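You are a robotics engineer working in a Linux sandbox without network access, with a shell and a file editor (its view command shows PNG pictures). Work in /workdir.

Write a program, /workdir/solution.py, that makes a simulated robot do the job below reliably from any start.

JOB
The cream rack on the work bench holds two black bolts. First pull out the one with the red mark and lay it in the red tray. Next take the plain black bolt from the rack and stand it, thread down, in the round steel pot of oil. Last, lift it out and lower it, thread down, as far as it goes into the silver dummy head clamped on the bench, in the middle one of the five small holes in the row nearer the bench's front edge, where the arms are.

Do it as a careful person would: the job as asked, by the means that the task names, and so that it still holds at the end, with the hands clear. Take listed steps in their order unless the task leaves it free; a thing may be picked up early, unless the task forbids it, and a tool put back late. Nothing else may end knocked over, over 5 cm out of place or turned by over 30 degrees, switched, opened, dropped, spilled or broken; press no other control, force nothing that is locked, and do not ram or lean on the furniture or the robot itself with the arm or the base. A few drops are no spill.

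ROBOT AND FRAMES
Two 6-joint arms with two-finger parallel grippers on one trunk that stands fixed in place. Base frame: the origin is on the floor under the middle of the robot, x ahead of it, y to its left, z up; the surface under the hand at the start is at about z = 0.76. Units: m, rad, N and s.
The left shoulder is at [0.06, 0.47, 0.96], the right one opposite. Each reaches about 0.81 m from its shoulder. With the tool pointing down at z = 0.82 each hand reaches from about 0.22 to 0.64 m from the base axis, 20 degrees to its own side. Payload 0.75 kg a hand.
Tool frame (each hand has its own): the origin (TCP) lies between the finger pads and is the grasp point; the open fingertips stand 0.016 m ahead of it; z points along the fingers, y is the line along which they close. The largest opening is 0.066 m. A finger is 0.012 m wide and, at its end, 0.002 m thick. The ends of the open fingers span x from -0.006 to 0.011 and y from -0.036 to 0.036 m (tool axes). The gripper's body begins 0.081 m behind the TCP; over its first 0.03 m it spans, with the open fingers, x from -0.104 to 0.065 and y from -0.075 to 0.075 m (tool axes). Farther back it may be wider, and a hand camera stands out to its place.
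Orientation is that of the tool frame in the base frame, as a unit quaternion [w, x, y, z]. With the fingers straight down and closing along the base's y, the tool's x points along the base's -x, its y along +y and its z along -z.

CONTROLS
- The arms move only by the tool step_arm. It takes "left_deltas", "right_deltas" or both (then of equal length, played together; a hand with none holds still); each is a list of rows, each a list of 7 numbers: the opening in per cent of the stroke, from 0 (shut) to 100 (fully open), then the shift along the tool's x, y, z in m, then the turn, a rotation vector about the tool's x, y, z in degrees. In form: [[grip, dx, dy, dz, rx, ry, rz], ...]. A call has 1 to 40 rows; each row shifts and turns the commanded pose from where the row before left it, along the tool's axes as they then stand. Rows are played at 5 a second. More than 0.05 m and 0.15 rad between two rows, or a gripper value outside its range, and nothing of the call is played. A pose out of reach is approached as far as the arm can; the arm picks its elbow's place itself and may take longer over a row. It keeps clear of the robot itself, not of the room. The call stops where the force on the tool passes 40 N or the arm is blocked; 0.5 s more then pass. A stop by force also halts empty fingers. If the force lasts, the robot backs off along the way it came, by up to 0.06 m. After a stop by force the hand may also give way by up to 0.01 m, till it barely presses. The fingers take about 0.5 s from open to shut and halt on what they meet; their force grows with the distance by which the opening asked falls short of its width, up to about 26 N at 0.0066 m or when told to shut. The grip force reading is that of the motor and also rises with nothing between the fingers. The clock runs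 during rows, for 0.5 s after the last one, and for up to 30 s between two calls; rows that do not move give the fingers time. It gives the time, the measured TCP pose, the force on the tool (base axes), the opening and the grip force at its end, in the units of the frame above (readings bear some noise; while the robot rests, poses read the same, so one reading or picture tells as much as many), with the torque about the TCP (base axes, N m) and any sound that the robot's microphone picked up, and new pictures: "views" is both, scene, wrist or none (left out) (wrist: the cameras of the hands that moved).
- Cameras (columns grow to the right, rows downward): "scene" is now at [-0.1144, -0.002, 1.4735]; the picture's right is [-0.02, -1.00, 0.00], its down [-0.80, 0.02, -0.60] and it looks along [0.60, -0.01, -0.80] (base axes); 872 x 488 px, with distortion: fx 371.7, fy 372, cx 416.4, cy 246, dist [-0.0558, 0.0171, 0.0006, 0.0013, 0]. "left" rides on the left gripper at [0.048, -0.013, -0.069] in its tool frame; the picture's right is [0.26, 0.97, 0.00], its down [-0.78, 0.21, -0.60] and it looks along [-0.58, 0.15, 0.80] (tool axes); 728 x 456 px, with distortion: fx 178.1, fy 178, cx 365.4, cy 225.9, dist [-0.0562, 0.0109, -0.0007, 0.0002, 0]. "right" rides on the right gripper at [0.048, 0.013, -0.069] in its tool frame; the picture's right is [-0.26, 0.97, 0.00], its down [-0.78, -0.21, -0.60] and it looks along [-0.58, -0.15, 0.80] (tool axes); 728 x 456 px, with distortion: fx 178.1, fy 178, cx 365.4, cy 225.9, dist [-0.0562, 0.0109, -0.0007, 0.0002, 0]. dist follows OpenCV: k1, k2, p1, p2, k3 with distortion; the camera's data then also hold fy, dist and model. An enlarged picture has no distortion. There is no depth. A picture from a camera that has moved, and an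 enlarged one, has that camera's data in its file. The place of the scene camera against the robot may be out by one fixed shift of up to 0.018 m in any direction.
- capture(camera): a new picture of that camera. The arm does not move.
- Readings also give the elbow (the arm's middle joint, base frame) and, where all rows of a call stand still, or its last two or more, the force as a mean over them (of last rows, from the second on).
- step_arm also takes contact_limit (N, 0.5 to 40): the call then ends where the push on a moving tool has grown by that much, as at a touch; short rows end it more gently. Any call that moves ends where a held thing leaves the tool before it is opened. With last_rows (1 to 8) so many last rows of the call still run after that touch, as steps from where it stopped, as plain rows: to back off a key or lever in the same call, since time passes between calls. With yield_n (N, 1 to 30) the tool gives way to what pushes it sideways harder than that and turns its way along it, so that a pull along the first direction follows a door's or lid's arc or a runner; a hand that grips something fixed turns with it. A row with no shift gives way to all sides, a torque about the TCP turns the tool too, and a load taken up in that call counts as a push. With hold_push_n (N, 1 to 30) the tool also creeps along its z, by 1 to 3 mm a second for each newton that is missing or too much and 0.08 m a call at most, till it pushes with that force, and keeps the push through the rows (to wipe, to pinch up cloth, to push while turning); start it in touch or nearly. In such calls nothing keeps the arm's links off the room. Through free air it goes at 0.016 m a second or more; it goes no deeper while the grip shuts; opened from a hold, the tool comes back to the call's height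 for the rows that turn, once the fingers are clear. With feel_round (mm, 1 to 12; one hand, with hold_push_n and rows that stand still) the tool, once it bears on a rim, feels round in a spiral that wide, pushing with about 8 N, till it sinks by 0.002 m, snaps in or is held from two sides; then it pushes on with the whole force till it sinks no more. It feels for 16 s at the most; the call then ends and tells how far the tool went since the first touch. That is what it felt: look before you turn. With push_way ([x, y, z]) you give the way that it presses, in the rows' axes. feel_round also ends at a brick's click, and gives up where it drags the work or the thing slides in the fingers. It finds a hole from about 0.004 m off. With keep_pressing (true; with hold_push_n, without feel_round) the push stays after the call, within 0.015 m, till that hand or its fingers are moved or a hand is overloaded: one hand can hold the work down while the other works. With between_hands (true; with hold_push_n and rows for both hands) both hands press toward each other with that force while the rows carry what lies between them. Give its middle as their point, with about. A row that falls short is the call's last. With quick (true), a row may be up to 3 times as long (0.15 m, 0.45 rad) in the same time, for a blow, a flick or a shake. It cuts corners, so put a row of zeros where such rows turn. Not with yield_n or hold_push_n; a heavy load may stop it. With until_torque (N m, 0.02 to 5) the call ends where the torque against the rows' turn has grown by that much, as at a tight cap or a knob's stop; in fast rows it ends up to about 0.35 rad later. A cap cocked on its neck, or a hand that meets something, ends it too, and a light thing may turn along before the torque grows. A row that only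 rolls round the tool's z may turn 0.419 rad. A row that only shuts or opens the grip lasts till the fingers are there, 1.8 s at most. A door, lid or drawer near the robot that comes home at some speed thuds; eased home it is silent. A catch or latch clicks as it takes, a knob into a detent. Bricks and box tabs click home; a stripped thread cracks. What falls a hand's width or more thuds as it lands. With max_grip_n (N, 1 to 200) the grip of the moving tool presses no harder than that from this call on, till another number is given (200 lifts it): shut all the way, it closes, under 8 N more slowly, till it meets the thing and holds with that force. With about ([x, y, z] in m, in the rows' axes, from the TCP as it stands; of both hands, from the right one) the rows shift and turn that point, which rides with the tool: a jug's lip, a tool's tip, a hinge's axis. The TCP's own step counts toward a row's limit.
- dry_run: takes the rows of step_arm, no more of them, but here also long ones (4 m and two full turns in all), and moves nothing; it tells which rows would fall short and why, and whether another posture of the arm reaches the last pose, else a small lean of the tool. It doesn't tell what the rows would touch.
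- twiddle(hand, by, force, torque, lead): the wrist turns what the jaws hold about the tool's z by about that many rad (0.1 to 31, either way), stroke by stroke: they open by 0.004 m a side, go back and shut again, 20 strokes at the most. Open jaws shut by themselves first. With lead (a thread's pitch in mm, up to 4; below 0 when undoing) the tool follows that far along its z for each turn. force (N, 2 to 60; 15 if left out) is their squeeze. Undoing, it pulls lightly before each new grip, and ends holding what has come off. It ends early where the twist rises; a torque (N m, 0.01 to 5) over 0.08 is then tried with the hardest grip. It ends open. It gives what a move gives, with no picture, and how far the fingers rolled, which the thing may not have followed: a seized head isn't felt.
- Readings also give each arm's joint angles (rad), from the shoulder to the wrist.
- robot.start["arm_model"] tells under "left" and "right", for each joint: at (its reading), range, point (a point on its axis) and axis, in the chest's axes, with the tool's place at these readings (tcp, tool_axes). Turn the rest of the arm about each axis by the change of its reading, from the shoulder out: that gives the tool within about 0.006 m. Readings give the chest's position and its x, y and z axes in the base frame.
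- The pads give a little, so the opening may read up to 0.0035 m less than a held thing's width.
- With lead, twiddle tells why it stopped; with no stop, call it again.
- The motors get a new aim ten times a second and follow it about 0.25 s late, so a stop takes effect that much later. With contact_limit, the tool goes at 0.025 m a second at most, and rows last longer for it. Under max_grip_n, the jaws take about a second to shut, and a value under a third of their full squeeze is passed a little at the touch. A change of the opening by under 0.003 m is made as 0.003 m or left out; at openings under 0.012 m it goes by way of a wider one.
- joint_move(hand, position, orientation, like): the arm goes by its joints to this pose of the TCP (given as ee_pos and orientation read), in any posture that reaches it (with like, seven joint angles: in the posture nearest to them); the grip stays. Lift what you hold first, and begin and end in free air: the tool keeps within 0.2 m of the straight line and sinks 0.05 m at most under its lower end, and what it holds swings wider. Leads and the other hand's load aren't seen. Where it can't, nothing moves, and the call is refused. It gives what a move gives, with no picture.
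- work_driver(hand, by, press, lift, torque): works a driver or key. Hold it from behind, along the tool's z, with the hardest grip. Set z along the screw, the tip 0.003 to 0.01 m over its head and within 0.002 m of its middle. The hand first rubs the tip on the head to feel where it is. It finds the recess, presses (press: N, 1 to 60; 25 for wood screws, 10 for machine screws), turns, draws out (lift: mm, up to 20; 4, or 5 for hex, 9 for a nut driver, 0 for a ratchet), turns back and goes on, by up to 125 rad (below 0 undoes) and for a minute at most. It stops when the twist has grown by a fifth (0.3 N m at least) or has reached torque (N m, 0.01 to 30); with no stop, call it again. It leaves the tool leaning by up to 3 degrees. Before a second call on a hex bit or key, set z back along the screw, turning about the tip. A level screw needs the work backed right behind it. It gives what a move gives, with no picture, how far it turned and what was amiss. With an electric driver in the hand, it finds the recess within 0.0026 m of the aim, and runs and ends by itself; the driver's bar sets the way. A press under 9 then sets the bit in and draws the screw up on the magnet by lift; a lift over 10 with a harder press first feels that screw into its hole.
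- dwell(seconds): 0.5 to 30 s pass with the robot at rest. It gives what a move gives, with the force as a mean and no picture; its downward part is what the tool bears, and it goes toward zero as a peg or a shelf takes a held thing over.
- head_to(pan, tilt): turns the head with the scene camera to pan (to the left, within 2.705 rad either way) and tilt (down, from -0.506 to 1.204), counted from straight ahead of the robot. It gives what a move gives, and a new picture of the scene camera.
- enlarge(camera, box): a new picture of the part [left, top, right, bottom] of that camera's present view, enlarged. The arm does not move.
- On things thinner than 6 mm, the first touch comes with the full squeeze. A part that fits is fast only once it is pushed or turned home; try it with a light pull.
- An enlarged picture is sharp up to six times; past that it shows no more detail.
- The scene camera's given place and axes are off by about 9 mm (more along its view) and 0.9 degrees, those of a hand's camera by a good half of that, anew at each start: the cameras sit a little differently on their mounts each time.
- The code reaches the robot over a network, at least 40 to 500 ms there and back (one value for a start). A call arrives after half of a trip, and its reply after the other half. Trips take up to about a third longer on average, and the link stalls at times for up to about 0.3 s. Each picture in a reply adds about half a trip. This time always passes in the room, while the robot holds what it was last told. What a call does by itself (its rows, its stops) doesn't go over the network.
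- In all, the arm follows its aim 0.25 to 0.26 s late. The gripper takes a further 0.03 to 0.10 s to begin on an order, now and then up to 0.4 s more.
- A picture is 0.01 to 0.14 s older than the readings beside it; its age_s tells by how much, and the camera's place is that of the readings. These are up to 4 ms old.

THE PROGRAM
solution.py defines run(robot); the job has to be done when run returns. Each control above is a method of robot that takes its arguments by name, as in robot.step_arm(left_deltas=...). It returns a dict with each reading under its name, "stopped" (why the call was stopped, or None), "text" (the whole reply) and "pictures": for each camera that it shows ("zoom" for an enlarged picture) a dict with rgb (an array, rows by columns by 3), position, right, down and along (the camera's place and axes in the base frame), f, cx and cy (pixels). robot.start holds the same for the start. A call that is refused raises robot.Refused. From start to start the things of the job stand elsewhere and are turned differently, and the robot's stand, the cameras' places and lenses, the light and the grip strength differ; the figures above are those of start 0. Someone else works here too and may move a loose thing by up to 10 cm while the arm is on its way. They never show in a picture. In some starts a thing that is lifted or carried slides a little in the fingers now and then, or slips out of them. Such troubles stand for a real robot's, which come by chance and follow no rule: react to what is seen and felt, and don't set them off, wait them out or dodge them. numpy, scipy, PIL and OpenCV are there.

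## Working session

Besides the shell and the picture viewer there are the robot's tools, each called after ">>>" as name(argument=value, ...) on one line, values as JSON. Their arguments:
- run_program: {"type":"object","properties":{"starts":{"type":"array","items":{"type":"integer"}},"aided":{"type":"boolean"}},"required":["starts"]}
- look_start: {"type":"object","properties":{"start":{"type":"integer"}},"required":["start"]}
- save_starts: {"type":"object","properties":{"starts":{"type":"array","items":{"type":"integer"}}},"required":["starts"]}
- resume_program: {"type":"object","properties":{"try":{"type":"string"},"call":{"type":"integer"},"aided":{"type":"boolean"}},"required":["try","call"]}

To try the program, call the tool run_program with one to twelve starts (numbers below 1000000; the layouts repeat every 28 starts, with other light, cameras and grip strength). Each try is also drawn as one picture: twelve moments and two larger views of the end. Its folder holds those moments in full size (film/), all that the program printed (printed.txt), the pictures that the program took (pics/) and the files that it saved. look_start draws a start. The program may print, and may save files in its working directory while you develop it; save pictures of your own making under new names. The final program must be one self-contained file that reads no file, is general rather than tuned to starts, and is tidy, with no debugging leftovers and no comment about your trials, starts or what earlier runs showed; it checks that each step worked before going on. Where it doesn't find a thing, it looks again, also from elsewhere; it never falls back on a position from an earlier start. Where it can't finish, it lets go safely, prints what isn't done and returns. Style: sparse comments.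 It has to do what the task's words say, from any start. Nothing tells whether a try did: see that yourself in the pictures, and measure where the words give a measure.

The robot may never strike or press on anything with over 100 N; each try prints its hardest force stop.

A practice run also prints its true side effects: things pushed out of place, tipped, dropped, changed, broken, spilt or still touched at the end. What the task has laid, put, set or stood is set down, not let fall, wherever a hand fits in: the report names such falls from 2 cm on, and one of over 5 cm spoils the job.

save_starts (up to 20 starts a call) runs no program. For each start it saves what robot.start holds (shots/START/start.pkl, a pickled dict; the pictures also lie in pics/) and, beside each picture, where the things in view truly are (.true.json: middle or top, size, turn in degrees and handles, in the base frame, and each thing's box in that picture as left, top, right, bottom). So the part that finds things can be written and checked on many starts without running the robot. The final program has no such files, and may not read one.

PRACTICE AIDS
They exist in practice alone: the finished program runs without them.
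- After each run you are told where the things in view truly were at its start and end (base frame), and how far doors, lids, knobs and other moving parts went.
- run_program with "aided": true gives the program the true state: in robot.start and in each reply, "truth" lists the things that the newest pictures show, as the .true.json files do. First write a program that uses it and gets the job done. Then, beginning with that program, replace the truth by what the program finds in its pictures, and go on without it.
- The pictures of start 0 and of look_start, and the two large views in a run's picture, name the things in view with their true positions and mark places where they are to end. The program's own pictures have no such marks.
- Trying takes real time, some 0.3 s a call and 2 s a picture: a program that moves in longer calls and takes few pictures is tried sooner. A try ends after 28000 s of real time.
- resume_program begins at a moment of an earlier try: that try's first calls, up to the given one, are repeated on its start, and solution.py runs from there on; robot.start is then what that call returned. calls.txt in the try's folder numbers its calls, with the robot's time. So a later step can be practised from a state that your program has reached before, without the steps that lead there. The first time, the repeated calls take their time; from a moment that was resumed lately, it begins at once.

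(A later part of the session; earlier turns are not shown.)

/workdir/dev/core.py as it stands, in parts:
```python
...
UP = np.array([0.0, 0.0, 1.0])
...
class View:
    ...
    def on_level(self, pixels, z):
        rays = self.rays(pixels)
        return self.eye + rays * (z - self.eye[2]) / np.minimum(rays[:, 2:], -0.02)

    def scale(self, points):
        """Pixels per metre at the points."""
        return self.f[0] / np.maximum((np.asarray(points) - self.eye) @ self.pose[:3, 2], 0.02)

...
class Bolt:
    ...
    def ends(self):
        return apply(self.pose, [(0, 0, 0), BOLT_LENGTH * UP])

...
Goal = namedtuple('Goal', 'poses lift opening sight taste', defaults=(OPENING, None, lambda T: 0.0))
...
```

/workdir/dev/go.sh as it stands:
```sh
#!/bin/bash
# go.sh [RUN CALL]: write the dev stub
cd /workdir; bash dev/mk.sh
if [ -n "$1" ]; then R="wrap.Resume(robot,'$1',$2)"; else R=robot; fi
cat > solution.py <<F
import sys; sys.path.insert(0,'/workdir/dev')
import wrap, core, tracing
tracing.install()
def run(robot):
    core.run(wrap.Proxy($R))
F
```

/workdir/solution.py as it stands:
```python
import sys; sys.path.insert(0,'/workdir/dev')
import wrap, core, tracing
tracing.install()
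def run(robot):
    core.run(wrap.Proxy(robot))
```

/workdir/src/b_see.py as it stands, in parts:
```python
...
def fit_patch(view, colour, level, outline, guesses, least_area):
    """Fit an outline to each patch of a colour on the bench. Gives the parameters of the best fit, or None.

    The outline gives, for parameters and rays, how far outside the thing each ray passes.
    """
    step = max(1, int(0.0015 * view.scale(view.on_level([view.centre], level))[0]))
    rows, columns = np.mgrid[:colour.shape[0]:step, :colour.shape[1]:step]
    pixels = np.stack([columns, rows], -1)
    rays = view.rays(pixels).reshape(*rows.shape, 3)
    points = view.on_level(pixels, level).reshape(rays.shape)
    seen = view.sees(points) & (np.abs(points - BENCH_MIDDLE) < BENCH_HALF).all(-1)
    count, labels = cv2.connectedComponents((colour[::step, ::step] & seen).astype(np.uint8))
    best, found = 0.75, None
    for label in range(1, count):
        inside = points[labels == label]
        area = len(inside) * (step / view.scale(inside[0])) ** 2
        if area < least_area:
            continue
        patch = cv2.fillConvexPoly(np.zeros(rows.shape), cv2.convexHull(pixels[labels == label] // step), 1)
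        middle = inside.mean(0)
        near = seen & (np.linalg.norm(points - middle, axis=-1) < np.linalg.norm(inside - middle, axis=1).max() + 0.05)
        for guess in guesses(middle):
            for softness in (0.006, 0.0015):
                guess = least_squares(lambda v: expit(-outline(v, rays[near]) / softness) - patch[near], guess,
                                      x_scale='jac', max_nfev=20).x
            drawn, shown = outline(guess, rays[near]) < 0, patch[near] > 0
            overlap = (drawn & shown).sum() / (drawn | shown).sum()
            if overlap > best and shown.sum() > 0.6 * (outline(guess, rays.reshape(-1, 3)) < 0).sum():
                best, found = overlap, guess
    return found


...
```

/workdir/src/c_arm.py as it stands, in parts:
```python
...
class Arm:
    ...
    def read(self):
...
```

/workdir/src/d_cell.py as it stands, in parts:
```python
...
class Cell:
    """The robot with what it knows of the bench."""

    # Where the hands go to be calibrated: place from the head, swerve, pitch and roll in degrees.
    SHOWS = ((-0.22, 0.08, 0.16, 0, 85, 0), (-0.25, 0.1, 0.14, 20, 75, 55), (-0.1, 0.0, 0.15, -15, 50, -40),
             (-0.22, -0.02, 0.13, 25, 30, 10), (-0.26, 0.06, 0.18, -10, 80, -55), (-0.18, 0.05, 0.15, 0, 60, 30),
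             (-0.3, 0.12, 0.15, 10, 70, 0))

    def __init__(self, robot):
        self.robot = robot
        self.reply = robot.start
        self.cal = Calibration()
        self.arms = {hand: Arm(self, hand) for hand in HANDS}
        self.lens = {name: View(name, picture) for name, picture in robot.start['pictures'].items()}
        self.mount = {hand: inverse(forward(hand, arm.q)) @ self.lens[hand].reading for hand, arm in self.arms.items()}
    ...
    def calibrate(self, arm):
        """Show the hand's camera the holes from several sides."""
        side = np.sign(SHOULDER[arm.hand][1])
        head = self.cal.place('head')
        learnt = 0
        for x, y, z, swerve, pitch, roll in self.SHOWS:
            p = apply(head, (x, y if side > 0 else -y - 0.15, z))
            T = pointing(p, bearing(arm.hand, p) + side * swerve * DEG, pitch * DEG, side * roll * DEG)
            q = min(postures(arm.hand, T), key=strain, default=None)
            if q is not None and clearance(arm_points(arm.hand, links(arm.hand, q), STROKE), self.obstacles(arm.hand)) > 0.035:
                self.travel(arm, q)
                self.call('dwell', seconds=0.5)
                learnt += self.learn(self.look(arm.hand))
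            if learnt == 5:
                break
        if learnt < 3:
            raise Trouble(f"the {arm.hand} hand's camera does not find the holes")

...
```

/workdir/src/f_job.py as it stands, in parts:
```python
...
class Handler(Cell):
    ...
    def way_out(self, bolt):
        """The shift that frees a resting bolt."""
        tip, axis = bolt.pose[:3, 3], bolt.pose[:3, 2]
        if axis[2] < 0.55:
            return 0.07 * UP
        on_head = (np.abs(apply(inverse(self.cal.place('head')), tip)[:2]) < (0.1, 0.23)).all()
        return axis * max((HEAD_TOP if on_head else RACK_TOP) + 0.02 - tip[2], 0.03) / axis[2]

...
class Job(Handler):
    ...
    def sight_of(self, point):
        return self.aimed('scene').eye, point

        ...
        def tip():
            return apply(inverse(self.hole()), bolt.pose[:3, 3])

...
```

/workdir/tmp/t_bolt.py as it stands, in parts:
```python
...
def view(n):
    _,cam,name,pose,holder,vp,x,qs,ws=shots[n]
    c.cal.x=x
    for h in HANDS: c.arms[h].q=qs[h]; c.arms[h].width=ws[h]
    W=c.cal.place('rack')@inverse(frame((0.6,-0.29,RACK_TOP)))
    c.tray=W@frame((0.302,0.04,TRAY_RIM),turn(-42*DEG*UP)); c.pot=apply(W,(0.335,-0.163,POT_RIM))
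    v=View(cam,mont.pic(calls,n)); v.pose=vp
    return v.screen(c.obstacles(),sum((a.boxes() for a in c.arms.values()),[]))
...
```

```bash
cd /workdir; cat src/e_plan.py src/g_run.py dev/tracing.py dev/wrap.py dev/mk.sh dev/mont.py
```

```text
# ---------------------------------------------------------------- planning

class Bolt:
    """A bolt's frame has its origin at the tip and its z towards the head."""

    def __init__(self, name, pose):
        self.name, self.rest = name, pose
        self.holder = self.in_hand = None
        self.snug = self.lost = False

    @property
    def pose(self):
        return self.holder.tool @ self.in_hand if self.holder else self.rest

    @property
    def ends(self):
        return apply(self.pose, [(0, 0, 0), BOLT_LENGTH * UP])

    def let_go(self):
        self.rest = self.pose
        self.holder.held = None
        self.holder = None

    def boxes(self):
        parts = [] if self.lost else [(0.007, 0), (0.009, SHANK_LENGTH - 0.01)]
        return [box(self.pose, (-r, -r, low), (r, r, BOLT_LENGTH)) for r, low in parts]


BOLT_POINTS = lattice((-0.005, -0.005, 0), (0.005, 0.005, BOLT_LENGTH), 0.024)
AZIMUTHS = np.array([frame(R=turn(angle * DEG * UP)) for angle in range(0, 360, 10)])
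OPENING = 0.028
Goal = namedtuple('Goal', 'poses lift opening sight taste', defaults=(OPENING, None, lambda T: 0.0))
Stance = namedtuple('Stance', 'cost hand in_hand tool q')


def lying(p, way):
    """The frame of a bolt that lies on a level surface at p, with its head that way."""
    return pointing(p + 0.0075 * UP, np.arctan2(way[1], way[0]), -2 * DEG) @ frame(-BOLT_LENGTH / 2 * UP)


def grip_of(height, slant, ahead):
    """The bolt's frame in that of a tool which holds it so high over its tip, slanting towards the tip."""
    return inverse(pointing(height * UP, 0, slant) @ frame(-ahead * UP))


def backed(T, distance=0.05):
    return T @ frame(-distance * UP)


def strain(q):
    """How awkward a posture is."""
    return (max(0, 1 - abs(q[4]) / (28 * DEG)) * 2 + max(0, 1 - q[2] / (55 * DEG)) * 3
            + (q[3] / 2) ** 2 + (q[5] / 3) ** 2 + (q[4] / 2.5) ** 2
            + 4 * np.clip(0.2 - np.minimum(q - LOWEST, HIGHEST - q), 0, None).sum())


def refit(tool, in_hand, pose):
    """The tool pose nearest to this one that has the bolt at the pose."""
    x = pose[:3, :3].T @ (tool @ in_hand)[:3, 0]
    return pose @ frame(R=turn(np.arctan2(x[1], x[0]) * UP)) @ inverse(in_hand)


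def grip_height(in_hand):
    return inverse(in_hand)[2, 3]


def best_stance(hand, grips, goal, boxes):
    """The best way to have the fingers on a bolt at the goal, with room to back off and to lift, or None.

    Grips, and the goal's poses, come as pairs of a cost and a frame.
    """
    found = []
    for (grip_cost, in_hand), (pose_cost, pose) in itertools.product(grips, goal.poses):
        tools = pose @ AZIMUTHS @ inverse(in_hand)
        for T in tools[tools[:, 2, 2] < 0.1]:
            found += [(grip_cost + pose_cost + goal.taste(T), strain(q), in_hand, T, q) for q in postures(hand, T)]
    best = None
    for cost, awkward, in_hand, T, q in sorted(found, key=lambda f: f[0] + f[1]):
        if best and cost + awkward > best.cost:
            break
        way = [q] + [posture_near(hand, end, q) for end in (backed(T), shifted(T, goal.lift / 2), shifted(T, goal.lift))]
        if any(w is None or w[4] * np.sign(q[4]) < 11 * DEG or np.abs(w - q).max() > 0.8 for w in way):
            continue
        room = 0.02
        for w in way:
            if room > 0:
                points = arm_points(hand, links(hand, w), goal.opening)
                room = min(room, clearance(points, boxes))
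        cost += max(map(strain, way)) + 3 * (1 - room / 0.02) ** 2
        if goal.sight is not None:
            eye, target = goal.sight
            cost += 4 * max(0, 1 - np.linalg.norm(np.cross(points - eye, unit(target - eye)), axis=1).min() / 0.04)
        if room > 0 and (best is None or cost < best.cost):
            best = Stance(cost, hand, in_hand, T, q)
    return best


def parking(hand):
    p = np.array([0.29, 0.42 * np.sign(SHOULDER[hand][1]), 1.1])
    return posture_near(hand, pointing(p, bearing(hand, p), 80 * DEG), np.zeros(6))


def route(arm, goal, boxes):
    """Postures by way of which the arm, with what it holds, swings clear of the boxes to the goal."""
    hand, start = arm.hand, arm.q

    def survey(q):
        frames = arm.cell.cal.links(hand, q)
        points = arm_points(hand, frames, max(arm.width, arm.opening))
        if arm.held:
            points = np.vstack([points, apply(frames[2] @ arm.held.in_hand, BOLT_POINTS)])
        return frames[2][:3, 3], clearance(points, boxes)

    ends = [survey(start), survey(goal)]

    def clear(q):
        p, room = survey(q)
        return room > min(0.025, *(0.7 * min(r, 2 * r) - 0.001 + 0.25 * np.linalg.norm(p - e) for e, r in ends))

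    def length(a, b):
        return np.linalg.norm((a - b) * [0.7, 0.7, 0.5, 0.2, 0.25, 0.15])

    stops = [start, goal, parking(hand)]
    for q, rise, back in itertools.product((start, goal), (0.05, 0.12, 0.2), (0, 0.08)):
        stops.append(posture_near(hand, backed(shifted(forward(hand, q), rise * UP), back), q))
    random = np.random.default_rng(0)
    stops += [np.clip(q + random.normal(0, 0.4, 6), LOWEST, HIGHEST) for q in (start, goal) * 10]
    stops = stops[:2] + [q for q in stops[2:] if q is not None and clear(q)]

    @functools.cache
    def free(i, j):
        parts = np.linspace(0, 1, int(length(stops[i], stops[j]) / 0.02) + 3)[1:-1]
        return all(clear(stops[i] + k * (stops[j] - stops[i])) for k in random.permutation(parts))

    chains = [(0, *middle, 1) for n in range(4) for middle in itertools.permutations(range(2, len(stops)), n)
              if n < 3 or middle[1] == 2]
    for chain in sorted(chains, key=lambda c: sum(length(stops[i], stops[j]) + 0.03 for i, j in zip(c, c[1:]))):
        if all(free(i, j) for i, j in zip(chain, chain[1:])):
            return [stops[i] for i in chain[1:]]
    raise Trouble(f'the {hand} arm has no free way')




def run(robot):
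    job = Job(robot)
    job.prepare()
    for step in (job.lay_in_tray, job.stand_in_pot, job.set_in_head):
        for attempt in range(4):
            try:
                if attempt:
                    job.recover()
                step()
                break
            except Trouble as trouble:
                print(trouble)
        else:
            return print('not done')
    print('done')
"""Dev only: logs what the job does, against the truth where there is one."""
import core, wrap, traceback, time
from core import *
from wrap import log, mm, deg
def truth(c,b):
    t=getattr(c,'_truth',{}).get('red-marked reject bolt' if b.name.startswith('red') else 'head bolt')
    return '' if not t else 'truth(#%d) %s tilt %s'%(t[0],mm(t[1]['centre']),t[1]['tilt'])
def hook(cls,name,after,before=None):
    f=getattr(cls,name)
    def g(self,*a,**k):
        if before: before(self,*a,**k)
        r=f(self,*a,**k)
        if after: after(self,r,*a,**k)
        return r
    setattr(cls,name,g)
def N(c): return '#%d'%c.robot.n
def bs(b): return '%s centre %s tilt %s'%(b.name,mm(apply(b.pose,0.071*UP)),deg(np.arccos(np.clip(b.pose[2,2],-1,1))))+(' grip h %s slant %s ahead %s y %s'%(mm(grip_height(b.in_hand)),deg(np.arcsin(-b.in_hand[2,2])),mm(apply(b.in_hand,grip_height(b.in_hand)*UP)[2]),mm(b.in_hand[1,3])) if b.holder else '')
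def install(M=core):
    def seen(c,r,*a,**k):
        c.__dict__.setdefault('_truth',{}).update({x['name']:(c.robot.n,x) for x in c.robot.last.get('truth',[])})
    hook(M.Cell,'look',seen)
    def mv(tag):
        def f(a,r,T,*x,**k):
            s=''
            if a.held: s='tip miss %s'%mm(apply(a.tool,a.held.in_hand[:3,3])-apply(T,a.held.in_hand[:3,3]))
            log(N(a.cell),'  ',tag,a.hand,mm(a.tool[:3,3]),'miss',mm(a.tool[:3,3]-T[:3,3]),deg(rotvec(a.tool[:3,:3]@T[:3,:3].T)),s,'F',a.force.round(),r or '')
        return f
    hook(M.Arm,'glide',mv('glide')); hook(M.Arm,'ease',mv('ease'))
    hook(M.Arm,'grip',lambda a,r,o,**k:log(N(a.cell),'  grip',a.hand,o,'->',a.width))
    hook(M.Cell,'travel',lambda c,r,a,q:log(N(c),'  travel',a.hand,deg(a.q).round(),mm(a.tool[:3,3]).round()))
    hook(M.Cell,'learn',lambda c,r,v:log(N(c),'  learn',v.camera,r) if not r or c.bolts else None)
    hook(M.Handler,'measure',lambda c,r,b,*a,**k:log(N(c),'measure',r,np.round(M.measure_bolt.last,1),bs(b),truth(c,b)))
    hook(M.Handler,'seize',lambda c,r,b,s:log(N(c),'seized',bs(b)),lambda c,b,s:log(N(c),'seize',s.hand,'cost %.1f'%s.cost,'h',mm(grip_height(s.in_hand)),'slant',deg(np.arcsin(-s.in_hand[2,2])),'az',deg(np.arctan2(s.tool[1,2],s.tool[0,2])),deg(s.q).round()))
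    hook(M.Job,'find',lambda c,r,n:log(N(c),'found',n,mm(getattr(c,n)[:2,3]),deg(np.arctan2(getattr(c,n)[1,0],getattr(c,n)[0,0])),[(x[0],x[1]['centre'],x[1]['yaw']) for k,x in c._truth.items() if k in ('red parts tray','steel oil pot') and n in k]))
    hook(M.Job,'find_bolts',lambda c,r:log(N(c),'bolts',[bs(b) for b in c.bolts.values()],'places',c.cal.x[:8]))
    for n in ('hand_over','pick_up','lay_in_tray','stand_in_pot','set_in_head'):
        hook(M.Job,n,None,lambda c,*a,n=n:log(N(c),'==',n,'t',c.reply['t']))
    br=M.band_redness
    def f(*a): r=br(*a); log('redness',round(float(r),2)); return r
    M.band_redness=f
    init=M.Trouble.__init__
    def tr(self,*a): init(self,*a); log('TROUBLE',*a) if 'out of reach' not in a[0] else None
    M.Trouble.__init__=tr
import sys, pickle, time, numpy as np
class Proxy:
    def __init__(s, robot):
        s._r=robot; s.start=robot.start; s.Refused=robot.Refused; s.n=0
        s.f=open('calls.pkl','wb'); pickle.dump(robot.start,s.f); s.last=robot.start
    def __getattr__(s,name):
        def call(**k):
            try: r=getattr(s._r,name)(**k)
            except s.Refused as e:
                pickle.dump((name,k,('refused',str(e))),s.f); s.f.flush(); log('REFUSED',name,e); raise
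            s.n+=1; pickle.dump((name,k,r),s.f); s.f.flush(); s.last=r
            if r.get('stopped'): log('STOP #%d'%s.n,name,r['stopped'])
            return r
        return call
_log=None
def log(*a):
    global _log
    if _log is None: _log=open('log.txt','w',buffering=1)
    print(*a,file=_log)
np.set_printoptions(suppress=True,linewidth=200,precision=4)
def load(run):
    f=open(f'/workdir/runs/{run}/calls.pkl','rb'); out=[]
    try:
        while True: out.append(pickle.load(f))
    except EOFError: pass
    return out[0],out[1:]
class Replay:
    class Refused(Exception): pass
    def __init__(s,run):
        s.start,s.calls=load(run); s.n=0
    def __getattr__(s,name):
        def call(**k):
            n,kk,r=s.calls[s.n]
            assert n==name,(s.n,n,name)
            if isinstance(r,tuple): s.calls.pop(s.n); raise s.Refused(r[1])
            s.n+=1; s.last=r
            return r
        return call

class Resume:
    """Replays the first n calls of a run, then goes on live."""
    def __init__(s,robot,run,n):
        s.rep=Replay(run); s.start=s.rep.start; s.Refused=s.rep.Refused=robot.Refused; s.robot=robot; s.upto=n
    def __getattr__(s,name):
        return getattr(s.rep if s.rep.n<s.upto else s.robot,name)
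def deg(x): return (np.asarray(x)*180/np.pi).round(1)
def mm(x): return (np.asarray(x)*1000).round(1)
#!/bin/bash
cd /workdir; cat src/[a-z]_*.py > dev/core.py
import sys
sys.path.insert(0,'/workdir/dev')
from PIL import Image, ImageDraw
import wrap, numpy as np
def grid(ims,cols=2,out='/workdir/tmp/m.png',size=(728,456),labels=None):
    w,h=size; m=Image.new('RGB',(cols*w,-(-len(ims)//cols)*h))
    for i,im in enumerate(ims):
        im=Image.fromarray(im)
        if im.size[0]<800 and im.size[1]==456: im=im.rotate(180)
        im=im.resize(size,Image.LANCZOS)
        if labels: ImageDraw.Draw(im).text((4,4),str(labels[i]),fill=(255,255,0))
        m.paste(im,((i%cols)*w,(i//cols)*h))
    m.save(out)
def pic(calls,n): return list(calls[int(n)-1][2]['pictures'].values())[0]
if __name__=='__main__':
    s,calls=wrap.load(sys.argv[1]); calls=[c for c in calls if isinstance(c[2],dict)]
    ns=sys.argv[2:]
    grid([np.asarray(pic(calls,n)['rgb']) for n in ns],labels=ns,cols=2 if len(ns)<7 else 3,size=(728,456) if len(ns)<7 else (560,350))
```

```bash
cd /workdir; cat src/f_job.py
```

```text
# ---------------------------------------------------------------- handling bolts

class Handler(Cell):
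    """Finds, picks up, hands over and carries bolts."""

    # Cost, height over the tip, slant, and how far ahead of the TCP the bolt is.
    GRIPS = [(cost, grip_of(height, slant * DEG, ahead)) for cost, height, slant, ahead in (
        (0, 0.064, 30, 0.003), (0, 0.08, 30, 0.002), (0, 0.095, 35, 0.002), (0, 0.107, 35, 0.002), (0, 0.112, 34, 0.005),
        (0.5, 0.066, 45, 0.002), (0.5, 0.085, 50, 0.002), (0.5, 0.1, 50, 0.004),
        (3, 0.064, 25, 0.011), (3, 0.085, 15, 0.011), (3, 0.11, 30, 0.011))]
    HANDOVER_COST = 5.0
    # Spreads for measure_bolt.
    HELD = (0.002, 0.0008, 0.005, 5 * DEG, 0.6 * DEG)
    RESTING = (0.002, 0.002, 0.0006, 1.5 * DEG, 1.5 * DEG)
    ADRIFT = (0.008, 0.008, 0.008, 8 * DEG, 8 * DEG)

    def screened(self, view, spare=None):
        dark = [part for arm in self.arms.values() for part in arm.boxes()]
        dark += [part for bolt in self.bolts.values() if bolt is not spare for part in bolt.boxes()]
        return view.screen(self.obstacles(None, spare), dark)

    def views_of(self, bolt, *hands):
        self.call('dwell', seconds=0.5)
        return [self.screened(self.look(camera, bolt.ends, 0.035), bolt) for camera in ('scene', *hands)]

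    def measure(self, bolt, views, spread=RESTING):
        """Correct what is known of the bolt's pose. Tells whether the views show it."""
        if bolt.holder:
            pose = measure_bolt(views, bolt.pose, grip_height(bolt.in_hand), self.HELD)
        else:
            pose = measure_bolt(views, bolt.pose, BOLT_LENGTH / 2, spread)
        if pose is not None and bolt.holder:
            bolt.in_hand = inverse(bolt.holder.tool) @ pose
        elif pose is not None:
            bolt.rest = pose
        return pose is not None

    def rated_grips(self, bolt, goal):
        """For each hand the grips, each with the cost of getting from it to the goal."""
        boxes = self.obstacles(None, bolt)
        direct = {hand: [best_stance(hand, [grip], goal, boxes) for grip in self.GRIPS] for hand in HANDS}

        def cost_by_handover(hand, grip):
            onward = [s.cost for s in direct[OTHER[hand]] if s and abs(grip_height(s.in_hand) - grip_height(grip)) > 0.042]
            return self.HANDOVER_COST + min(onward, default=4 * self.HANDOVER_COST + 50 * min(0, 0.025 - abs(grip_height(grip) - 0.088)))

        return {hand: [(min(stance.cost if stance else np.inf, cost + cost_by_handover(hand, grip)), grip)
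                       for (cost, grip), stance in zip(self.GRIPS, direct[hand])] for hand in HANDS}

    def way_out(self, bolt):
        """The shift that frees a resting bolt."""
        tip, axis = bolt.pose[:3, 3], bolt.pose[:3, 2]
        if axis[2] < 0.55:
            return 0.07 * UP
        on_head = (np.abs(apply(inverse(self.cal.place('head')), tip)[:2]) < (0.1, 0.23)).all()
        return axis * max((HEAD_TOP if on_head else RACK_TOP) + 0.02 - tip[2], 0.03) / axis[2]

    def seize(self, bolt, stance):
        """Look at the bolt from close by, bring the fingers round it and shut them."""
        arm = self.arms[stance.hand]
        arm.grip(OPENING)
        self.go(arm, backed(stance.tool), stance.q)
        expected = bolt.pose
        if not self.measure(bolt, self.views_of(bolt, arm.hand), self.RESTING if bolt.snug else self.ADRIFT):
            bolt.lost = not bolt.holder
            raise Trouble(f'the {bolt.name} bolt is not where it was')
        T = refit(stance.tool, stance.in_hand, bolt.pose)
        if np.linalg.norm(gap(stance.tool, T) * [1, 1, 1, 0.1, 0.1, 0.1]) > 0.012:
            raise Trouble(f'the {bolt.name} bolt has moved by {np.linalg.norm(gap(expected, bolt.pose)[:3]):.3f} m')
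        for tolerance in (0.002, 0.003, 0.004):
            if arm.ease(backed(T, 0.04), backed(T, 0.03)) or arm.glide(T):
                raise Trouble(f'the {arm.hand} hand was stopped before the {bolt.name} bolt')
            if np.linalg.norm(arm.tool[:3, 3] - T[:3, 3]) < tolerance:
                break
            arm.glide(backed(T, 0.04))
        else:
            raise Trouble(f'the {arm.hand} hand does not get to the {bolt.name} bolt')
        pose = bolt.pose
        arm.grip(0)
        if not 0.006 < arm.width < 0.0125:
            self.withdraw(arm)
            raise Trouble(f'the {arm.hand} hand did not close on the shank of the {bolt.name} bolt')
        if bolt.holder:
            self.release(bolt)
        tip, axis = (inverse(arm.tool) @ pose)[:3, [3, 2]].T
        bolt.in_hand = frame(tip * [1, 0, 1], turn([0, np.arctan2(axis[0], axis[2]), 0]))
        bolt.holder, arm.held, bolt.snug = arm, bolt, False

    def release(self, bolt, opening=OPENING):
        arm = bolt.holder
        bolt.let_go()
        arm.grip(opening)

    def withdraw(self, arm, opening=OPENING):
        if arm.opening < opening:
            arm.grip(opening)
        arm.glide(backed(arm.tool))

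    def pick_up(self, bolt, goal):
        grips, source = self.rated_grips(bolt, goal), Goal([(0, bolt.pose)], self.way_out(bolt))
        stances = [best_stance(hand, grips[hand], source, self.obstacles(None, bolt)) for hand in HANDS]
        stance = min(filter(None, stances), key=lambda s: s.cost, default=None)
        if stance is None:
            raise Trouble(f'no hand can get at the {bolt.name} bolt')
        self.park(self.arms[OTHER[stance.hand]])
        self.seize(bolt, stance)
        if bolt.holder.glide(shifted(bolt.holder.tool, source.lift), step=0.008):
            raise Trouble(f'the {bolt.name} bolt does not come free')

    def hand_over(self, bolt, goal):
        giver, taker = bolt.holder, self.arms[OTHER[bolt.holder.hand]]
        across = flat(np.sign(SHOULDER[taker.hand][1]) * 80 * DEG)
        grips = [(cost, grip) for cost, grip in self.rated_grips(bolt, goal)[taker.hand]
                 if abs(grip_height(grip) - grip_height(bolt.in_hand)) > 0.03]
        boxes, plans = self.obstacles(None, bolt), []
        for x, y in ((0.38, 0), (0.36, 0.06), (0.36, -0.06)):
            place = [(0, frame((x, y, POT_RIM + 0.06)))]
            offer = best_stance(giver.hand, [(0, bolt.in_hand)], Goal(place, 0 * UP, taste=lambda T: -30 * unit(T[:3, 2] * [1, 1, 0]) @ across), boxes)
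            giver_boxes = offer and arm_boxes(giver.hand, links(giver.hand, offer.q), giver.width)
            take = offer and best_stance(taker.hand, grips, Goal(place, 0 * UP), boxes + giver_boxes)
            if take:
                plans.append((offer.cost + take.cost, offer, take))
        if not plans:
            raise Trouble(f'the {bolt.name} bolt cannot be handed over')
        _, offer, take = min(plans, key=lambda plan: plan[0])
        self.park(taker)
        self.go(giver, offer.tool, offer.q)
        self.check_hold(bolt)
        self.seize(bolt, take._replace(tool=refit(take.tool, take.in_hand, bolt.pose)))
        self.withdraw(giver)
        self.park(giver)

    def check_hold(self, bolt):
        views = self.views_of(bolt, bolt.holder.hand)
        if not self.measure(bolt, views):
            raise Trouble(f'the {bolt.name} bolt does not show in the {bolt.holder.hand} hand')
        return views

    def carry(self, bolt, goal_now, look_again):
        """Bring the bolt over its goal, and see both from there. Gives the tool's pose at the goal."""
        for _ in range(10):
            goal = goal_now()
            if not bolt.holder:
                self.pick_up(bolt, goal)
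            arm = bolt.holder
            stance = best_stance(arm.hand, [(0, bolt.in_hand)], goal, self.obstacles(None, bolt))
            if stance is None:
                self.hand_over(bolt, goal)
                continue
            self.park(self.arms[OTHER[arm.hand]])
            self.go(arm, shifted(stance.tool, goal.lift), stance.q)
            self.check_hold(bolt)
            look_again()
            planned = stance.tool @ stance.in_hand
            pose = min((pose for _, pose in goal_now().poses), key=lambda p: np.linalg.norm(p[:3, 3] - planned[:3, 3]))
            T = refit(stance.tool, bolt.in_hand, pose)
            if np.linalg.norm(gap(stance.tool, T) * [1, 1, 1, 0.1, 0.1, 0.1]) < 0.008:
                return T
        raise Trouble(f'the {bolt.name} bolt cannot be brought to its place')

    def steady(self, bolt, T, tolerance):
        """Bring the held bolt down to where it is with the tool at T, its ends within the tolerance."""
        arm = bolt.holder
        ends = apply(bolt.in_hand, [(0, 0, 0), 0.07 * UP])
        for _ in range(6):
            if arm.ease(T, shifted(T, -0.012 * UP)):
                raise Trouble(f'the {arm.hand} arm was stopped')
            miss = apply(arm.tool, ends) - apply(T, ends)
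            if np.linalg.norm(miss * [1, 1, 0.3], axis=1).max() < tolerance:
                break


# ---------------------------------------------------------------- the job

class Job(Handler):

    def prepare(self):
        for arm in self.arms.values():
            arm.swing(arm.q)
            self.park(arm)
        self.survey()
        for arm in self.arms.values():
            self.calibrate(arm)
            self.park(arm)
        self.find_bolts()
        self.find('tray')
        self.find('pot')

    def find_bolts(self):
        """Find the two bolts in the rack and tell them apart by the red band on one head."""
        holes = apply(self.cal.place('rack'), HOLES['rack'][:, :3])
        tips = holes + (RACK_FLOOR - RACK_TOP) * UP
        self.bolts = {}
        for view in self.outlooks(np.vstack([holes, tips + BOLT_LENGTH * UP])):
            self.learn(view)
            found = []
            for _ in range(2):
                view.screen(self.fixtures(), [part for bolt in found for part in bolt.boxes()])
                evidence, sight = bolt_evidence(view, tips, np.tile(UP, (len(tips), 1)), 0.002)
                best = np.argmax(evidence - 0.25 * sight)
                if evidence[best] > max(0.4 * sight[best], 3):
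                    found.append(Bolt('', frame(tips[best])))
            redness = [band_redness(view, bolt.pose) for bolt in found]
            if len(found) == 2 and max(redness) > 0.3 > min(redness):
                for bolt, red in zip(found, redness):
                    bolt.name, bolt.snug = 'red-marked' if red > 0.3 else 'plain', True
                    self.bolts[bolt.name] = bolt
                return
        raise Trouble('the rack does not show one red-marked and one plain bolt')

    def outlooks(self, points):
        """Ever new views of the points: as things stand, with the arms aside, and from the hands."""
        middle = np.mean(points, axis=0)
        yield self.look('scene', points, 0.03)
        for arm in self.arms.values():
            self.park(arm)
        for pan in (0.3, -0.3, 0.0):
            self.turn_head(pan, 0.85)
            yield self.look('scene', points, 0.03)
        for arm in self.arms.values():
            poses = [backed(pointing(middle, bearing(arm.hand, middle), pitch * DEG), 0.26) for pitch in (95, 80, 65)]
            q = next((q for T in poses for q in postures(arm.hand, T) if strain(q) < 2), None)
            if not arm.held and q is not None:
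                self.travel(arm, q)
                self.call('dwell', seconds=0.5)
                view = self.look(arm.hand)
                self.park(arm)
                yield view

    def find(self, name):
        """Find the tray or the pot: first where it was last seen, then anywhere on the bench."""
        last, finder = getattr(self, name), {'tray': find_tray, 'pot': find_pot}[name]
        views = self.outlooks([(x, y, BENCH) for x in (0.2, 0.55) for y in (-0.4, 0.45)])
        if last is not None:
            views = itertools.chain([self.look('scene', last[:3, 3] - 0.02 * UP, 0.14)], views)
        for view in views:
            dark = [part for thing in (*self.arms.values(), *self.bolts.values()) for part in thing.boxes()]
            found = finder(view.screen(self.fixtures(), dark))
            if found is not None:
                return setattr(self, name, found)
        raise Trouble(f'the {name} is not in sight')

    def sight_of(self, point):
        return self.aimed('scene').eye, point

    def tray_goal(self):
        poses = [(abs(swerve) / 30 + 150 * (rise - 0.007),
                  self.tray @ frame((TRAY_FLOOR - TRAY_RIM + rise) * UP, turn((swerve + end) * DEG * UP))
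                  @ frame((-0.073, 0, 0), turn([0, 84 * DEG, 0])))
                 for swerve in (-15, 0, 15) for end in (0, 180) for rise in (0.007, 0.013)]
        return Goal(poses, 0.05 * UP, 0.018, self.sight_of(self.tray[:3, 3]))

    def pot_goal(self):
        return Goal([(0, frame((*self.pot[:2, 3], POT_FLOOR)))], 0.075 * UP, sight=self.sight_of(self.pot[:3, 3]))

    def hole(self):
        """The frame at the mouth of the middle hole in the head's front row."""
        head = self.cal.place('head')
        middles = [head @ frame((x, y, 0)) for x, y, _, radius in HOLES['head'] if y == 0 and radius < 0.01]
        return min(middles, key=lambda T: T[0, 3])

    def hole_goal(self):
        hole = self.hole()
        eye, mouth = self.sight_of(hole[:3, 3])
        view = unit((mouth - eye) * [1, 1, 0])
        poses = [(cost, hole @ frame(-depth * UP)) for cost, depth in ((0, 0.09), (2, 0.086))]
        return Goal(poses, 0.115 * UP, sight=(eye, mouth), taste=lambda T: 4 * (1 - abs(T[:3, 1] @ view)))

    def lay_in_tray(self):
        bolt = self.bolts['red-marked']
        T = self.carry(bolt, self.tray_goal, lambda: self.find('tray'))
        arm = bolt.holder
        self.steady(bolt, shifted(T, 0.04 * UP), 0.0025)
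        if arm.glide(T, step=0.008) or np.linalg.norm(arm.tool[:3, 3] - T[:3, 3]) > 0.006:
            raise Trouble('the red-marked bolt does not go down into the tray')
        self.release(bolt, 0.018)
        self.withdraw(arm, 0.018)
        arm.glide(shifted(arm.tool, 0.04 * UP))
        way = self.tray[:3, 0] * np.sign(self.tray[:3, 0] @ bolt.pose[:3, 2])
        bolt.rest = lying(self.tray[:3, 3] + (TRAY_FLOOR - TRAY_RIM) * UP, way)
        self.confirm(bolt, self.in_tray, (0.001, 0.025, 0.006, DEG, 12 * DEG), arm.hand)

    def in_tray(self, bolt):
        ends = apply(inverse(self.tray), bolt.ends)
        return (np.abs(ends[:, :2]) < TRAY_HALF + 0.003).all() and (ends[:, 2] < -0.015).all()

    def confirm(self, bolt, test, spread, *hands):
        """See that the released bolt is where it should be."""
        views = self.views_of(bolt, *hands)
        for more in itertools.chain([None], self.outlooks(bolt.ends)):
            if self.measure(bolt, [self.screened(more, bolt)] if more else views, spread):
                if test(bolt):
                    return
                raise Trouble(f'the {bolt.name} bolt did not stay in its place')
        bolt.lost = True
        raise Trouble(f'the {bolt.name} bolt does not show where it was let go')

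    def stand_in_pot(self):
        bolt = self.bolts['plain']
        T = self.carry(bolt, self.pot_goal, lambda: self.find('pot'))
        arm = bolt.holder
        if arm.glide(shifted(T, 0.025 * UP), step=0.008):
            raise Trouble('the plain bolt does not go down into the pot')
        self.steady(bolt, shifted(T, 0.012 * UP), 0.0012)
        if arm.glide(shifted(T, -0.0025 * UP), step=0.003, free=False) or bolt.pose[2, 3] > POT_FLOOR + 0.005:
            raise Trouble("the plain bolt does not reach the pot's floor")
        self.release(bolt, 0.016)
        self.call('dwell', seconds=1.5)
        self.withdraw(arm)
        self.confirm(bolt, self.in_pot, (0.003, 0.003, 0.0006, 3 * DEG, 3 * DEG), arm.hand)
        bolt.snug = True

    def in_pot(self, bolt):
        tip = bolt.pose[:3, 3]
        return np.linalg.norm(tip[:2] - self.pot[:2, 3]) < POT_RADIUS + 0.005 and tip[2] < POT_FLOOR + 0.01

    def set_in_head(self):
        bolt = self.bolts['plain']
        T = self.carry(bolt, self.hole_goal, lambda: None)
        arm = bolt.holder

        def at(depth):
            return refit(T, bolt.in_hand, self.hole() @ frame(-depth * UP))

        def tip():
            return apply(inverse(self.hole()), bolt.pose[:3, 3])

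        for _ in range(8):
            self.steady(bolt, at(-0.008), 0.0009)
            views = self.views_of(bolt, arm.hand)
            for view in views:
                self.learn(view)
            if not self.measure(bolt, views):
                raise Trouble('the plain bolt does not show over the hole')
            if np.linalg.norm(tip()[:2]) < 0.0012 and tip()[2] > 0.002:
                if not arm.glide(at(0.008), step=0.003, free=False) and tip()[2] < -0.004:
                    break
                arm.glide(at(-0.015))
        else:
            raise Trouble('the plain bolt does not find the hole')
        room = clearance(arm_points(arm.hand, (None, np.eye(4), at(0.08)), OPENING)[:-len(FOREARM_POINTS)], self.fixtures())
        depth = min(0.08 + room - 0.002, HOLE_DEPTH)
        for stage in (0.04, 0.07, depth):
            if arm.glide(at(stage), step=0.005, free=False) or tip()[2] > 0.007 - stage:
                raise Trouble('the plain bolt sticks in the hole')
        self.release(bolt)
        self.call('dwell', seconds=1)
        self.withdraw(arm, 0.036)
        self.park(arm)
        bolt.rest = self.hole() @ frame(-HOLE_DEPTH * UP)
        self.confirm(bolt, self.in_hole, (0.0005, 0.0005, 0.01, 0.5 * DEG, 0.5 * DEG))

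    def in_hole(self, bolt):
        top = apply(inverse(self.hole()), bolt.ends[1])
        return np.linalg.norm(top[:2]) < 0.005 and top[2] < BOLT_LENGTH - HOLE_DEPTH + 0.004

    def clear_hands(self):
        """Get both hands into free air, and the empty ones out of the way."""
        for arm in sorted(self.arms.values(), key=lambda arm: arm.held is not None):
            if arm.held:
                if arm.held.ends[:, 2].min() < HEAD_TOP + 0.01:
                    arm.glide(shifted(arm.tool, self.way_out(arm.held)), step=0.008)
            else:
                if arm.tool[2, 3] < 1.0:
                    arm.glide(backed(arm.tool))
                self.park(arm)
                arm.swing(arm.q)

    def recover(self):
        self.clear_hands()
        self.find('tray')
        self.find('pot')
        for bolt in self.bolts.values():
            if bolt.lost:
                self.look('scene', [(x, y, BENCH) for x in (0.2, 0.75) for y in (-0.45, 0.45)])
                self.look('scene', bolt.ends, 0.15)
                raise SystemExit
```

```bash
cd /workdir; python - <<'E'
import re
def sub(f,a,b):
    s=open(f).read(); assert s.count(a)==1,(f,a,s.count(a)); open(f,'w').write(s.replace(a,b))
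sub('src/f_job.py',"(0, 0.107, 35, 0.002), (0, 0.112, 34, 0.005),","(0, 0.103, 35, 0.002), (0, 0.108, 35, 0.004),")
sub('src/f_job.py',"((0, 0.09), (2, 0.086))","((0, 0.088), (2, 0.084))")
sub('src/f_job.py',"POT_FLOOR)))], 0.075 * UP","POT_FLOOR)))], 0.09 * UP")
sub('src/f_job.py',"RACK_TOP) + 0.02 - tip[2]","RACK_TOP) + 0.028 - tip[2]")
sub('src/f_job.py',"Goal([(0, bolt.pose)], self.way_out(bolt))","Goal([(0, bolt.pose)], self.way_out(bolt), sight=self.sight_of(bolt.ends.mean(0)))")
sub('src/d_cell.py',"""             (-0.22, -0.02, 0.13, 25, 30, 10), (-0.26, 0.06, 0.18, -10, 80, -55), (-0.18, 0.05, 0.15, 0, 60, 30),
             (-0.3, 0.12, 0.15, 10, 70, 0))""","""             (-0.22, -0.02, 0.13, 25, 30, 10), (-0.3, -0.19, 0.13, 35, 55, 0), (-0.26, 0.06, 0.18, -10, 80, -55),
             (-0.25, 0.17, 0.11, -10, 35, 0), (-0.18, 0.05, 0.15, 0, 60, 30), (-0.3, 0.12, 0.15, 10, 70, 0))""")
sub('src/d_cell.py',"learnt == 5","learnt == 7")
sub('src/b_see.py',"""    count, labels = cv2.connectedComponents((colour[::step, ::step] & seen).astype(np.uint8))
""","""    coloured = (colour[::step, ::step] & seen).astype(np.uint8)
    count, labels = cv2.connectedComponents(cv2.dilate(coloured, np.ones((bridge, bridge), np.uint8)))
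    labels *= coloured
""")
sub('src/b_see.py',"""    rows, columns = np.mgrid[:colour.shape[0]:step""","""    bridge = int(0.02 * scale / step)
    rows, columns = np.mgrid[:colour.shape[0]:step""")
sub('src/b_see.py',"""    step = max(1, int(0.0015 * view.scale(view.on_level([view.centre], level))[0]))
""","""    scale = view.scale(view.on_level([view.centre], level))[0]
    step = max(1, int(0.0015 * scale))
""")
sub('src/b_see.py',"shown.sum() > 0.6 * (outline","shown.sum() > 0.45 * (outline")
E
bash dev/go.sh; cat tmp/t_patch.py; cat runs/021_start2/log.txt | tail -60
```

```text
import sys; sys.path.insert(0,'/workdir/dev')
from core import *; from wrap import *; import core, json
class R: pass
def shift(k):
    k%=28
    return (0.05 if k==16 else 0),(0.05 if k in (2,3,7,11,16,18,20) else 0.1 if k in (6,13,23,27) else 0)
def cell(k):
    r=R(); r.start=pickle.load(open(f'/workdir/shots/{k}/start.pkl','rb')); c=Cell(r)
    t={x['name']:x for x in json.load(open(f'/workdir/shots/{k}/pics/000_scene.true.json'))['things']}
    dx,dy=shift(k)
    c.cal.x[:4]=0.63+dx,0.045+dy,HEAD_TOP,0; c.cal.x[4:8]=0.6+dx,-0.29+dy,RACK_TOP,0
    c.cal.cov[:8,:8]=np.eye(8)*1e-8
    return c,t
if __name__=='__main__':
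  E=[];F=[]
  for k in range(28):
    c,t=cell(k); v=c.lens['scene']
    ok=c.learn(v)
    t0=time.time()
    v.screen(c.fixtures(),sum((a.boxes() for a in c.arms.values()),[]))
    T=find_tray(v); P=find_pot(v)
    tt=t.get('red parts tray'); tp=t['steel oil pot']
    print(k,ok,'tray',None if T is None else (mm(T[:2,3]-tt['centre'][:2]),float(((deg(np.arctan2(T[1,0],T[0,0]))-tt['yaw']+90)%180-90).round(1))),'pot',None if P is None else mm(P[:2]-tp['centre'][:2]),round(time.time()-t0,1))
#77 == stand_in_pot t 167.1
#77 == pick_up t 167.1
#77 seize right cost 1.7 h 96.1 slant 35.0 az 0.0 [ 41.  24. 116.  78. -33. -49.]
#78   grip right 0.028 -> 0.0278
#80   travel right [ 46.  16. 122.  90. -36. -50.] [ 458. -231.  888.]
#83 measure True [13.6 21. ] plain centre [ 502.1 -229.   835.7] tilt 1.1 truth(#83) [ 500. -218.  837.] tilt 0
#84    ease right [ 465.9 -232.5  880.5] miss [-1.1 -2.9 -2.7] [-0.5  0.3 -0.5]  F [-11.  -8.   4.] 
#85    glide right [ 499.1 -231.   859.7] miss [-1.  -1.7 -1.1] [-0.2  0.1  0. ]  F [-9. -6.  5.] 
#86    glide right [ 465.5 -229.4  882.4] miss [-1.4  0.1 -0.8] [-0.1 -0.2 -0.1]  F [12. 10. -9.] 
#87    ease right [ 466.7 -229.4  883.4] miss [-0.2  0.1  0.2] [-0.3 -0.1 -0.2]  F [-10.  -9.   4.] 
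#88    glide right [ 499.2 -229.6  860.8] miss [-0.9 -0.4  0.1] [0.3 0.3 0.3]  F [-11.  -8.   6.] 
#89   grip right 0 -> 0.0088
#89 seized plain centre [ 502.1 -228.6  835.7] tilt 1.3 grip h 96.3 slant 35.3 ahead 1.1 y -0.0
#90    glide right [ 500.5 -228.6  934.3] miss [ 0.2  0.5 -0.6] [-0.1  0.1  0. ] tip miss [-0.   0.3 -0.6] F [ -0.  -0. -10.] 
#91   travel right [ 26.  -3. 137. -86. -33.  66.] [ 347. -203.  934.]
#94 measure True [18.1 34. ] plain centre [ 345.1 -204.   890.4] tilt 6.1 grip h 114.6 slant 29.4 ahead 3.0 y 1.9 truth(#94) [ 344. -194.  890.] tilt 7
#95 found pot [ 344.7 -203.5] 0.0 [(95, [0.343, -0.192, 0.79], 7.0)]
#96   travel right [ 30.  -8. 143. -63. -27.  52.] [ 343. -206.  953.]
#99 measure True [20.5 34. ] plain centre [ 344.2 -202.8  910.4] tilt 0.7 grip h 113.2 slant 29.1 ahead 3.6 y 1.4 truth(#99) [ 344. -194.  908.] tilt 1
#100 found pot [ 345.1 -203.3] 0.0 [(100, [0.343, -0.192, 0.79], 7.0)]
#101    glide right [ 343.2 -208.4  899.7] miss [-0.9 -0.9 -2.5] [-0.5  0.2 -0.1] tip miss [-1.3 -1.9 -2.5] F [2. 3. 8.] 
#102    ease right [ 344.9 -207.6  887.7] miss [ 0.7 -0.2 -1.5] [-0.2  0.1  0. ] tip miss [ 0.6 -0.6 -1.5] F [3. 2. 7.] 
#103    glide right [ 344.9 -205.7  879.1] miss [0.8 1.7 4.4] [ 0.4 -0.4  0.1] tip miss [1.5 2.6 4.5] F [-0. -1. 11.] 
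#104   grip right 0.016 -> 0.0158
#106   grip right 0.028 -> 0.0278
#107    glide right [ 322.1 -242.1  898.8] miss [0.4 2.  0.1] [ 0.1 -0.1  0.2]  F [ 11.   6. -10.] 
#110 measure True [15.3 30. ] plain centre [ 345.6 -202.3  837.1] tilt 0.5 truth(#110) [ 345. -193.  835.] tilt 0
#110 == set_in_head t 229.4
#110 == pick_up t 229.4
#111   travel right [ 12. -30. 111.  -0.  89.   0.] [ 292. -435. 1096.]
#111 seize left cost 2.8 h 114.8 slant 34.0 az -49.6 [-72.  56.  50.  46.  26. -55.]
#112   grip left 0.028 -> 0.028
#113   travel left [-74.  45.  67.  59.  28. -65.] [ 316. -167.  908.]
#116 measure True [ 9.9 21.8] plain centre [ 350.5 -202.5  837.3] tilt 0.2 truth(#116) [ 345. -193.  835.] tilt 0
#117    ease left [ 326.  -174.6  905.9] miss [-0.6 -0.5  2.3] [-0.1 -0.   0. ]  F [-4. 18.  3.] 
#118    glide left [ 347.2 -198.8  881.9] miss [-0.7  0.6  0.8] [-0.2 -0.2 -0.2]  F [-7. 24.  3.] 
#119   grip left 0 -> 0.0135
#120   grip left 0.028 -> 0.0275
#121    glide left [ 321.7 -167.4  912.3] miss [-0.7 -0.6  2.1] [-0.   0.  -0.1]  F [  6. -23.  -7.] 
TROUBLE the left hand did not close on the shank of the plain bolt
#123    glide left [ 295.1 -133.3  939.9] miss [ 0.3  2.6 -0.8] [ 0.  -0.2  0. ]  F [  5. -19.  -5.] 
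#124   travel left [-12. -29. 110.  -0.  90.   1.] [ 296.  407. 1106.]
#126 found tray [381.3  11. ] -22.2 [(116, [0.375, 0.022, 0.78], 158.0)]
#135   travel right [57. 31. 53.  0. 85.  0.] [ 360.  -21. 1015.]
#138   travel right [ 12. -30. 111.  -0.  89.   0.] [ 290. -434. 1096.]
#139   travel left [-55.  22.  69.   0.  79.  -0.] [ 348.   44. 1023.]
#142   travel left [-12. -29. 110.  -0.  90.   0.] [ 298.  408. 1107.]
TROUBLE the pot is not in sight
#145 found tray [381.4  13.6] -22.1 [(141, [0.375, 0.022, 0.78], 158.0)]
#154   travel right [57. 31. 53. -0. 85.  0.] [ 360.  -22. 1016.]
#157   travel right [ 12. -30. 111.  -0.  89.   0.] [ 291. -435. 1096.]
#158   travel left [-55.  22.  69.   0.  79.  -0.] [ 349.   45. 1024.]
#161   travel left [-12. -29. 110.  -0.  89.   1.] [ 298.  407. 1106.]
TROUBLE the pot is not in sight
#164 found tray [381.5  13.7] -22.1 [(160, [0.375, 0.022, 0.78], 158.0)]
#173   travel right [57. 32. 53. -0. 85.  0.] [ 360.  -20. 1016.]
#176   travel right [ 12. -30. 111.  -0.  89.  -0.] [ 290. -436. 1096.]
#177   travel left [-55.  22.  68.   0.  79.  -0.] [ 349.   44. 1025.]
#180   travel left [-12. -29. 110.  -0.  90.   0.] [ 298.  407. 1106.]
TROUBLE the pot is not in sight
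```

```bash
cd /workdir; sed -i 's/mm(P\[:2\]-tp/mm(P[:2,3]-tp/' tmp/t_patch.py; timeout 550 python tmp/t_patch.py
```

```text
0 True tray (array([0.3, 0.3]), 0.4) pot [-0.8 -1. ] 2.9
1 True tray (array([-0.5, -0.5]), 0.4) pot [-1.2 -2.4] 2.8
2 True tray (array([-0.,  0.]), 0.6) pot [-0.   0.7] 3.5
3 True tray (array([-0.4,  0.1]), 0.0) pot [-0.6 -1.5] 3.3
4 True tray (array([0.6, 1. ]), -0.4) pot [0.3 0.6] 2.8
5 True tray (array([-0.3,  0.7]), 0.4) pot [-1.1  1.7] 3.7
6 True tray (array([0.5, 0.5]), -0.3) pot [1.2 1.5] 3.1
7 True tray (array([-0.1,  0.1]), -0.1) pot [0.1 3.4] 3.7
8 False tray (array([22.5,  5.6]), -0.6) pot [19.5  6.5] 2.3
9 True tray (array([ 0.3, -0.1]), 0.5) pot [-2.4 -3.6] 2.8
10 True tray (array([-1. ,  0.1]), -0.6) pot [-0.9 -1.4] 2.8
11 True tray (array([-1.1, -0.3]), 0.3) pot [-1.5 -0.3] 3.0
12 True tray (array([ 0.3, -0.4]), -0.1) pot [-0.7 -0.9] 6.2
13 True tray (array([-0.4,  0.2]), 0.3) pot [-1.2 -0. ] 3.9
14 True tray (array([ 0.1, -0.2]), -0.4) pot [-0.3  0.9] 3.2
15 True tray (array([-0.8,  0.3]), -0.4) pot [-1.7 -1.3] 3.5
16 True tray (array([-1.4,  1.4]), -0.1) pot [-1.9 -0.9] 2.7
17 True tray (array([-1.2, -0.4]), 0.7) pot [-1.4 -0.7] 2.4
18 True tray (array([-0.5,  0.3]), 0.6) pot [-1.1 -1.1] 2.7
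19 True tray (array([0.9, 0.1]), -0.1) pot [-0.6 -4.5] 2.4
20 True tray (array([-0.9,  1.2]), 0.4) pot [-1.  -0.9] 3.2
21 True tray (array([ 0.5, -0.1]), -0.7) pot [-2.  -1.3] 2.6
22 True tray (array([-0. ,  0.2]), -0.4) pot [1.4 0.5] 3.1
23 True tray (array([-0.9, -0.1]), 0.0) pot [-1.2 -1.9] 3.2
24 True tray (array([0. , 0.5]), -0.5) pot [-1.5 -0.1] 3.0
25 True tray (array([-0.4, -0.1]), -0.3) pot [-0.4 -0.6] 3.1
26 True tray (array([-0.6,  0.2]), 0.0) pot [-0.8 -0.7] 3.0
27 True tray (array([ 0.3, -0.7]), 0.7) pot [-1.6 -0.6] 2.8
```

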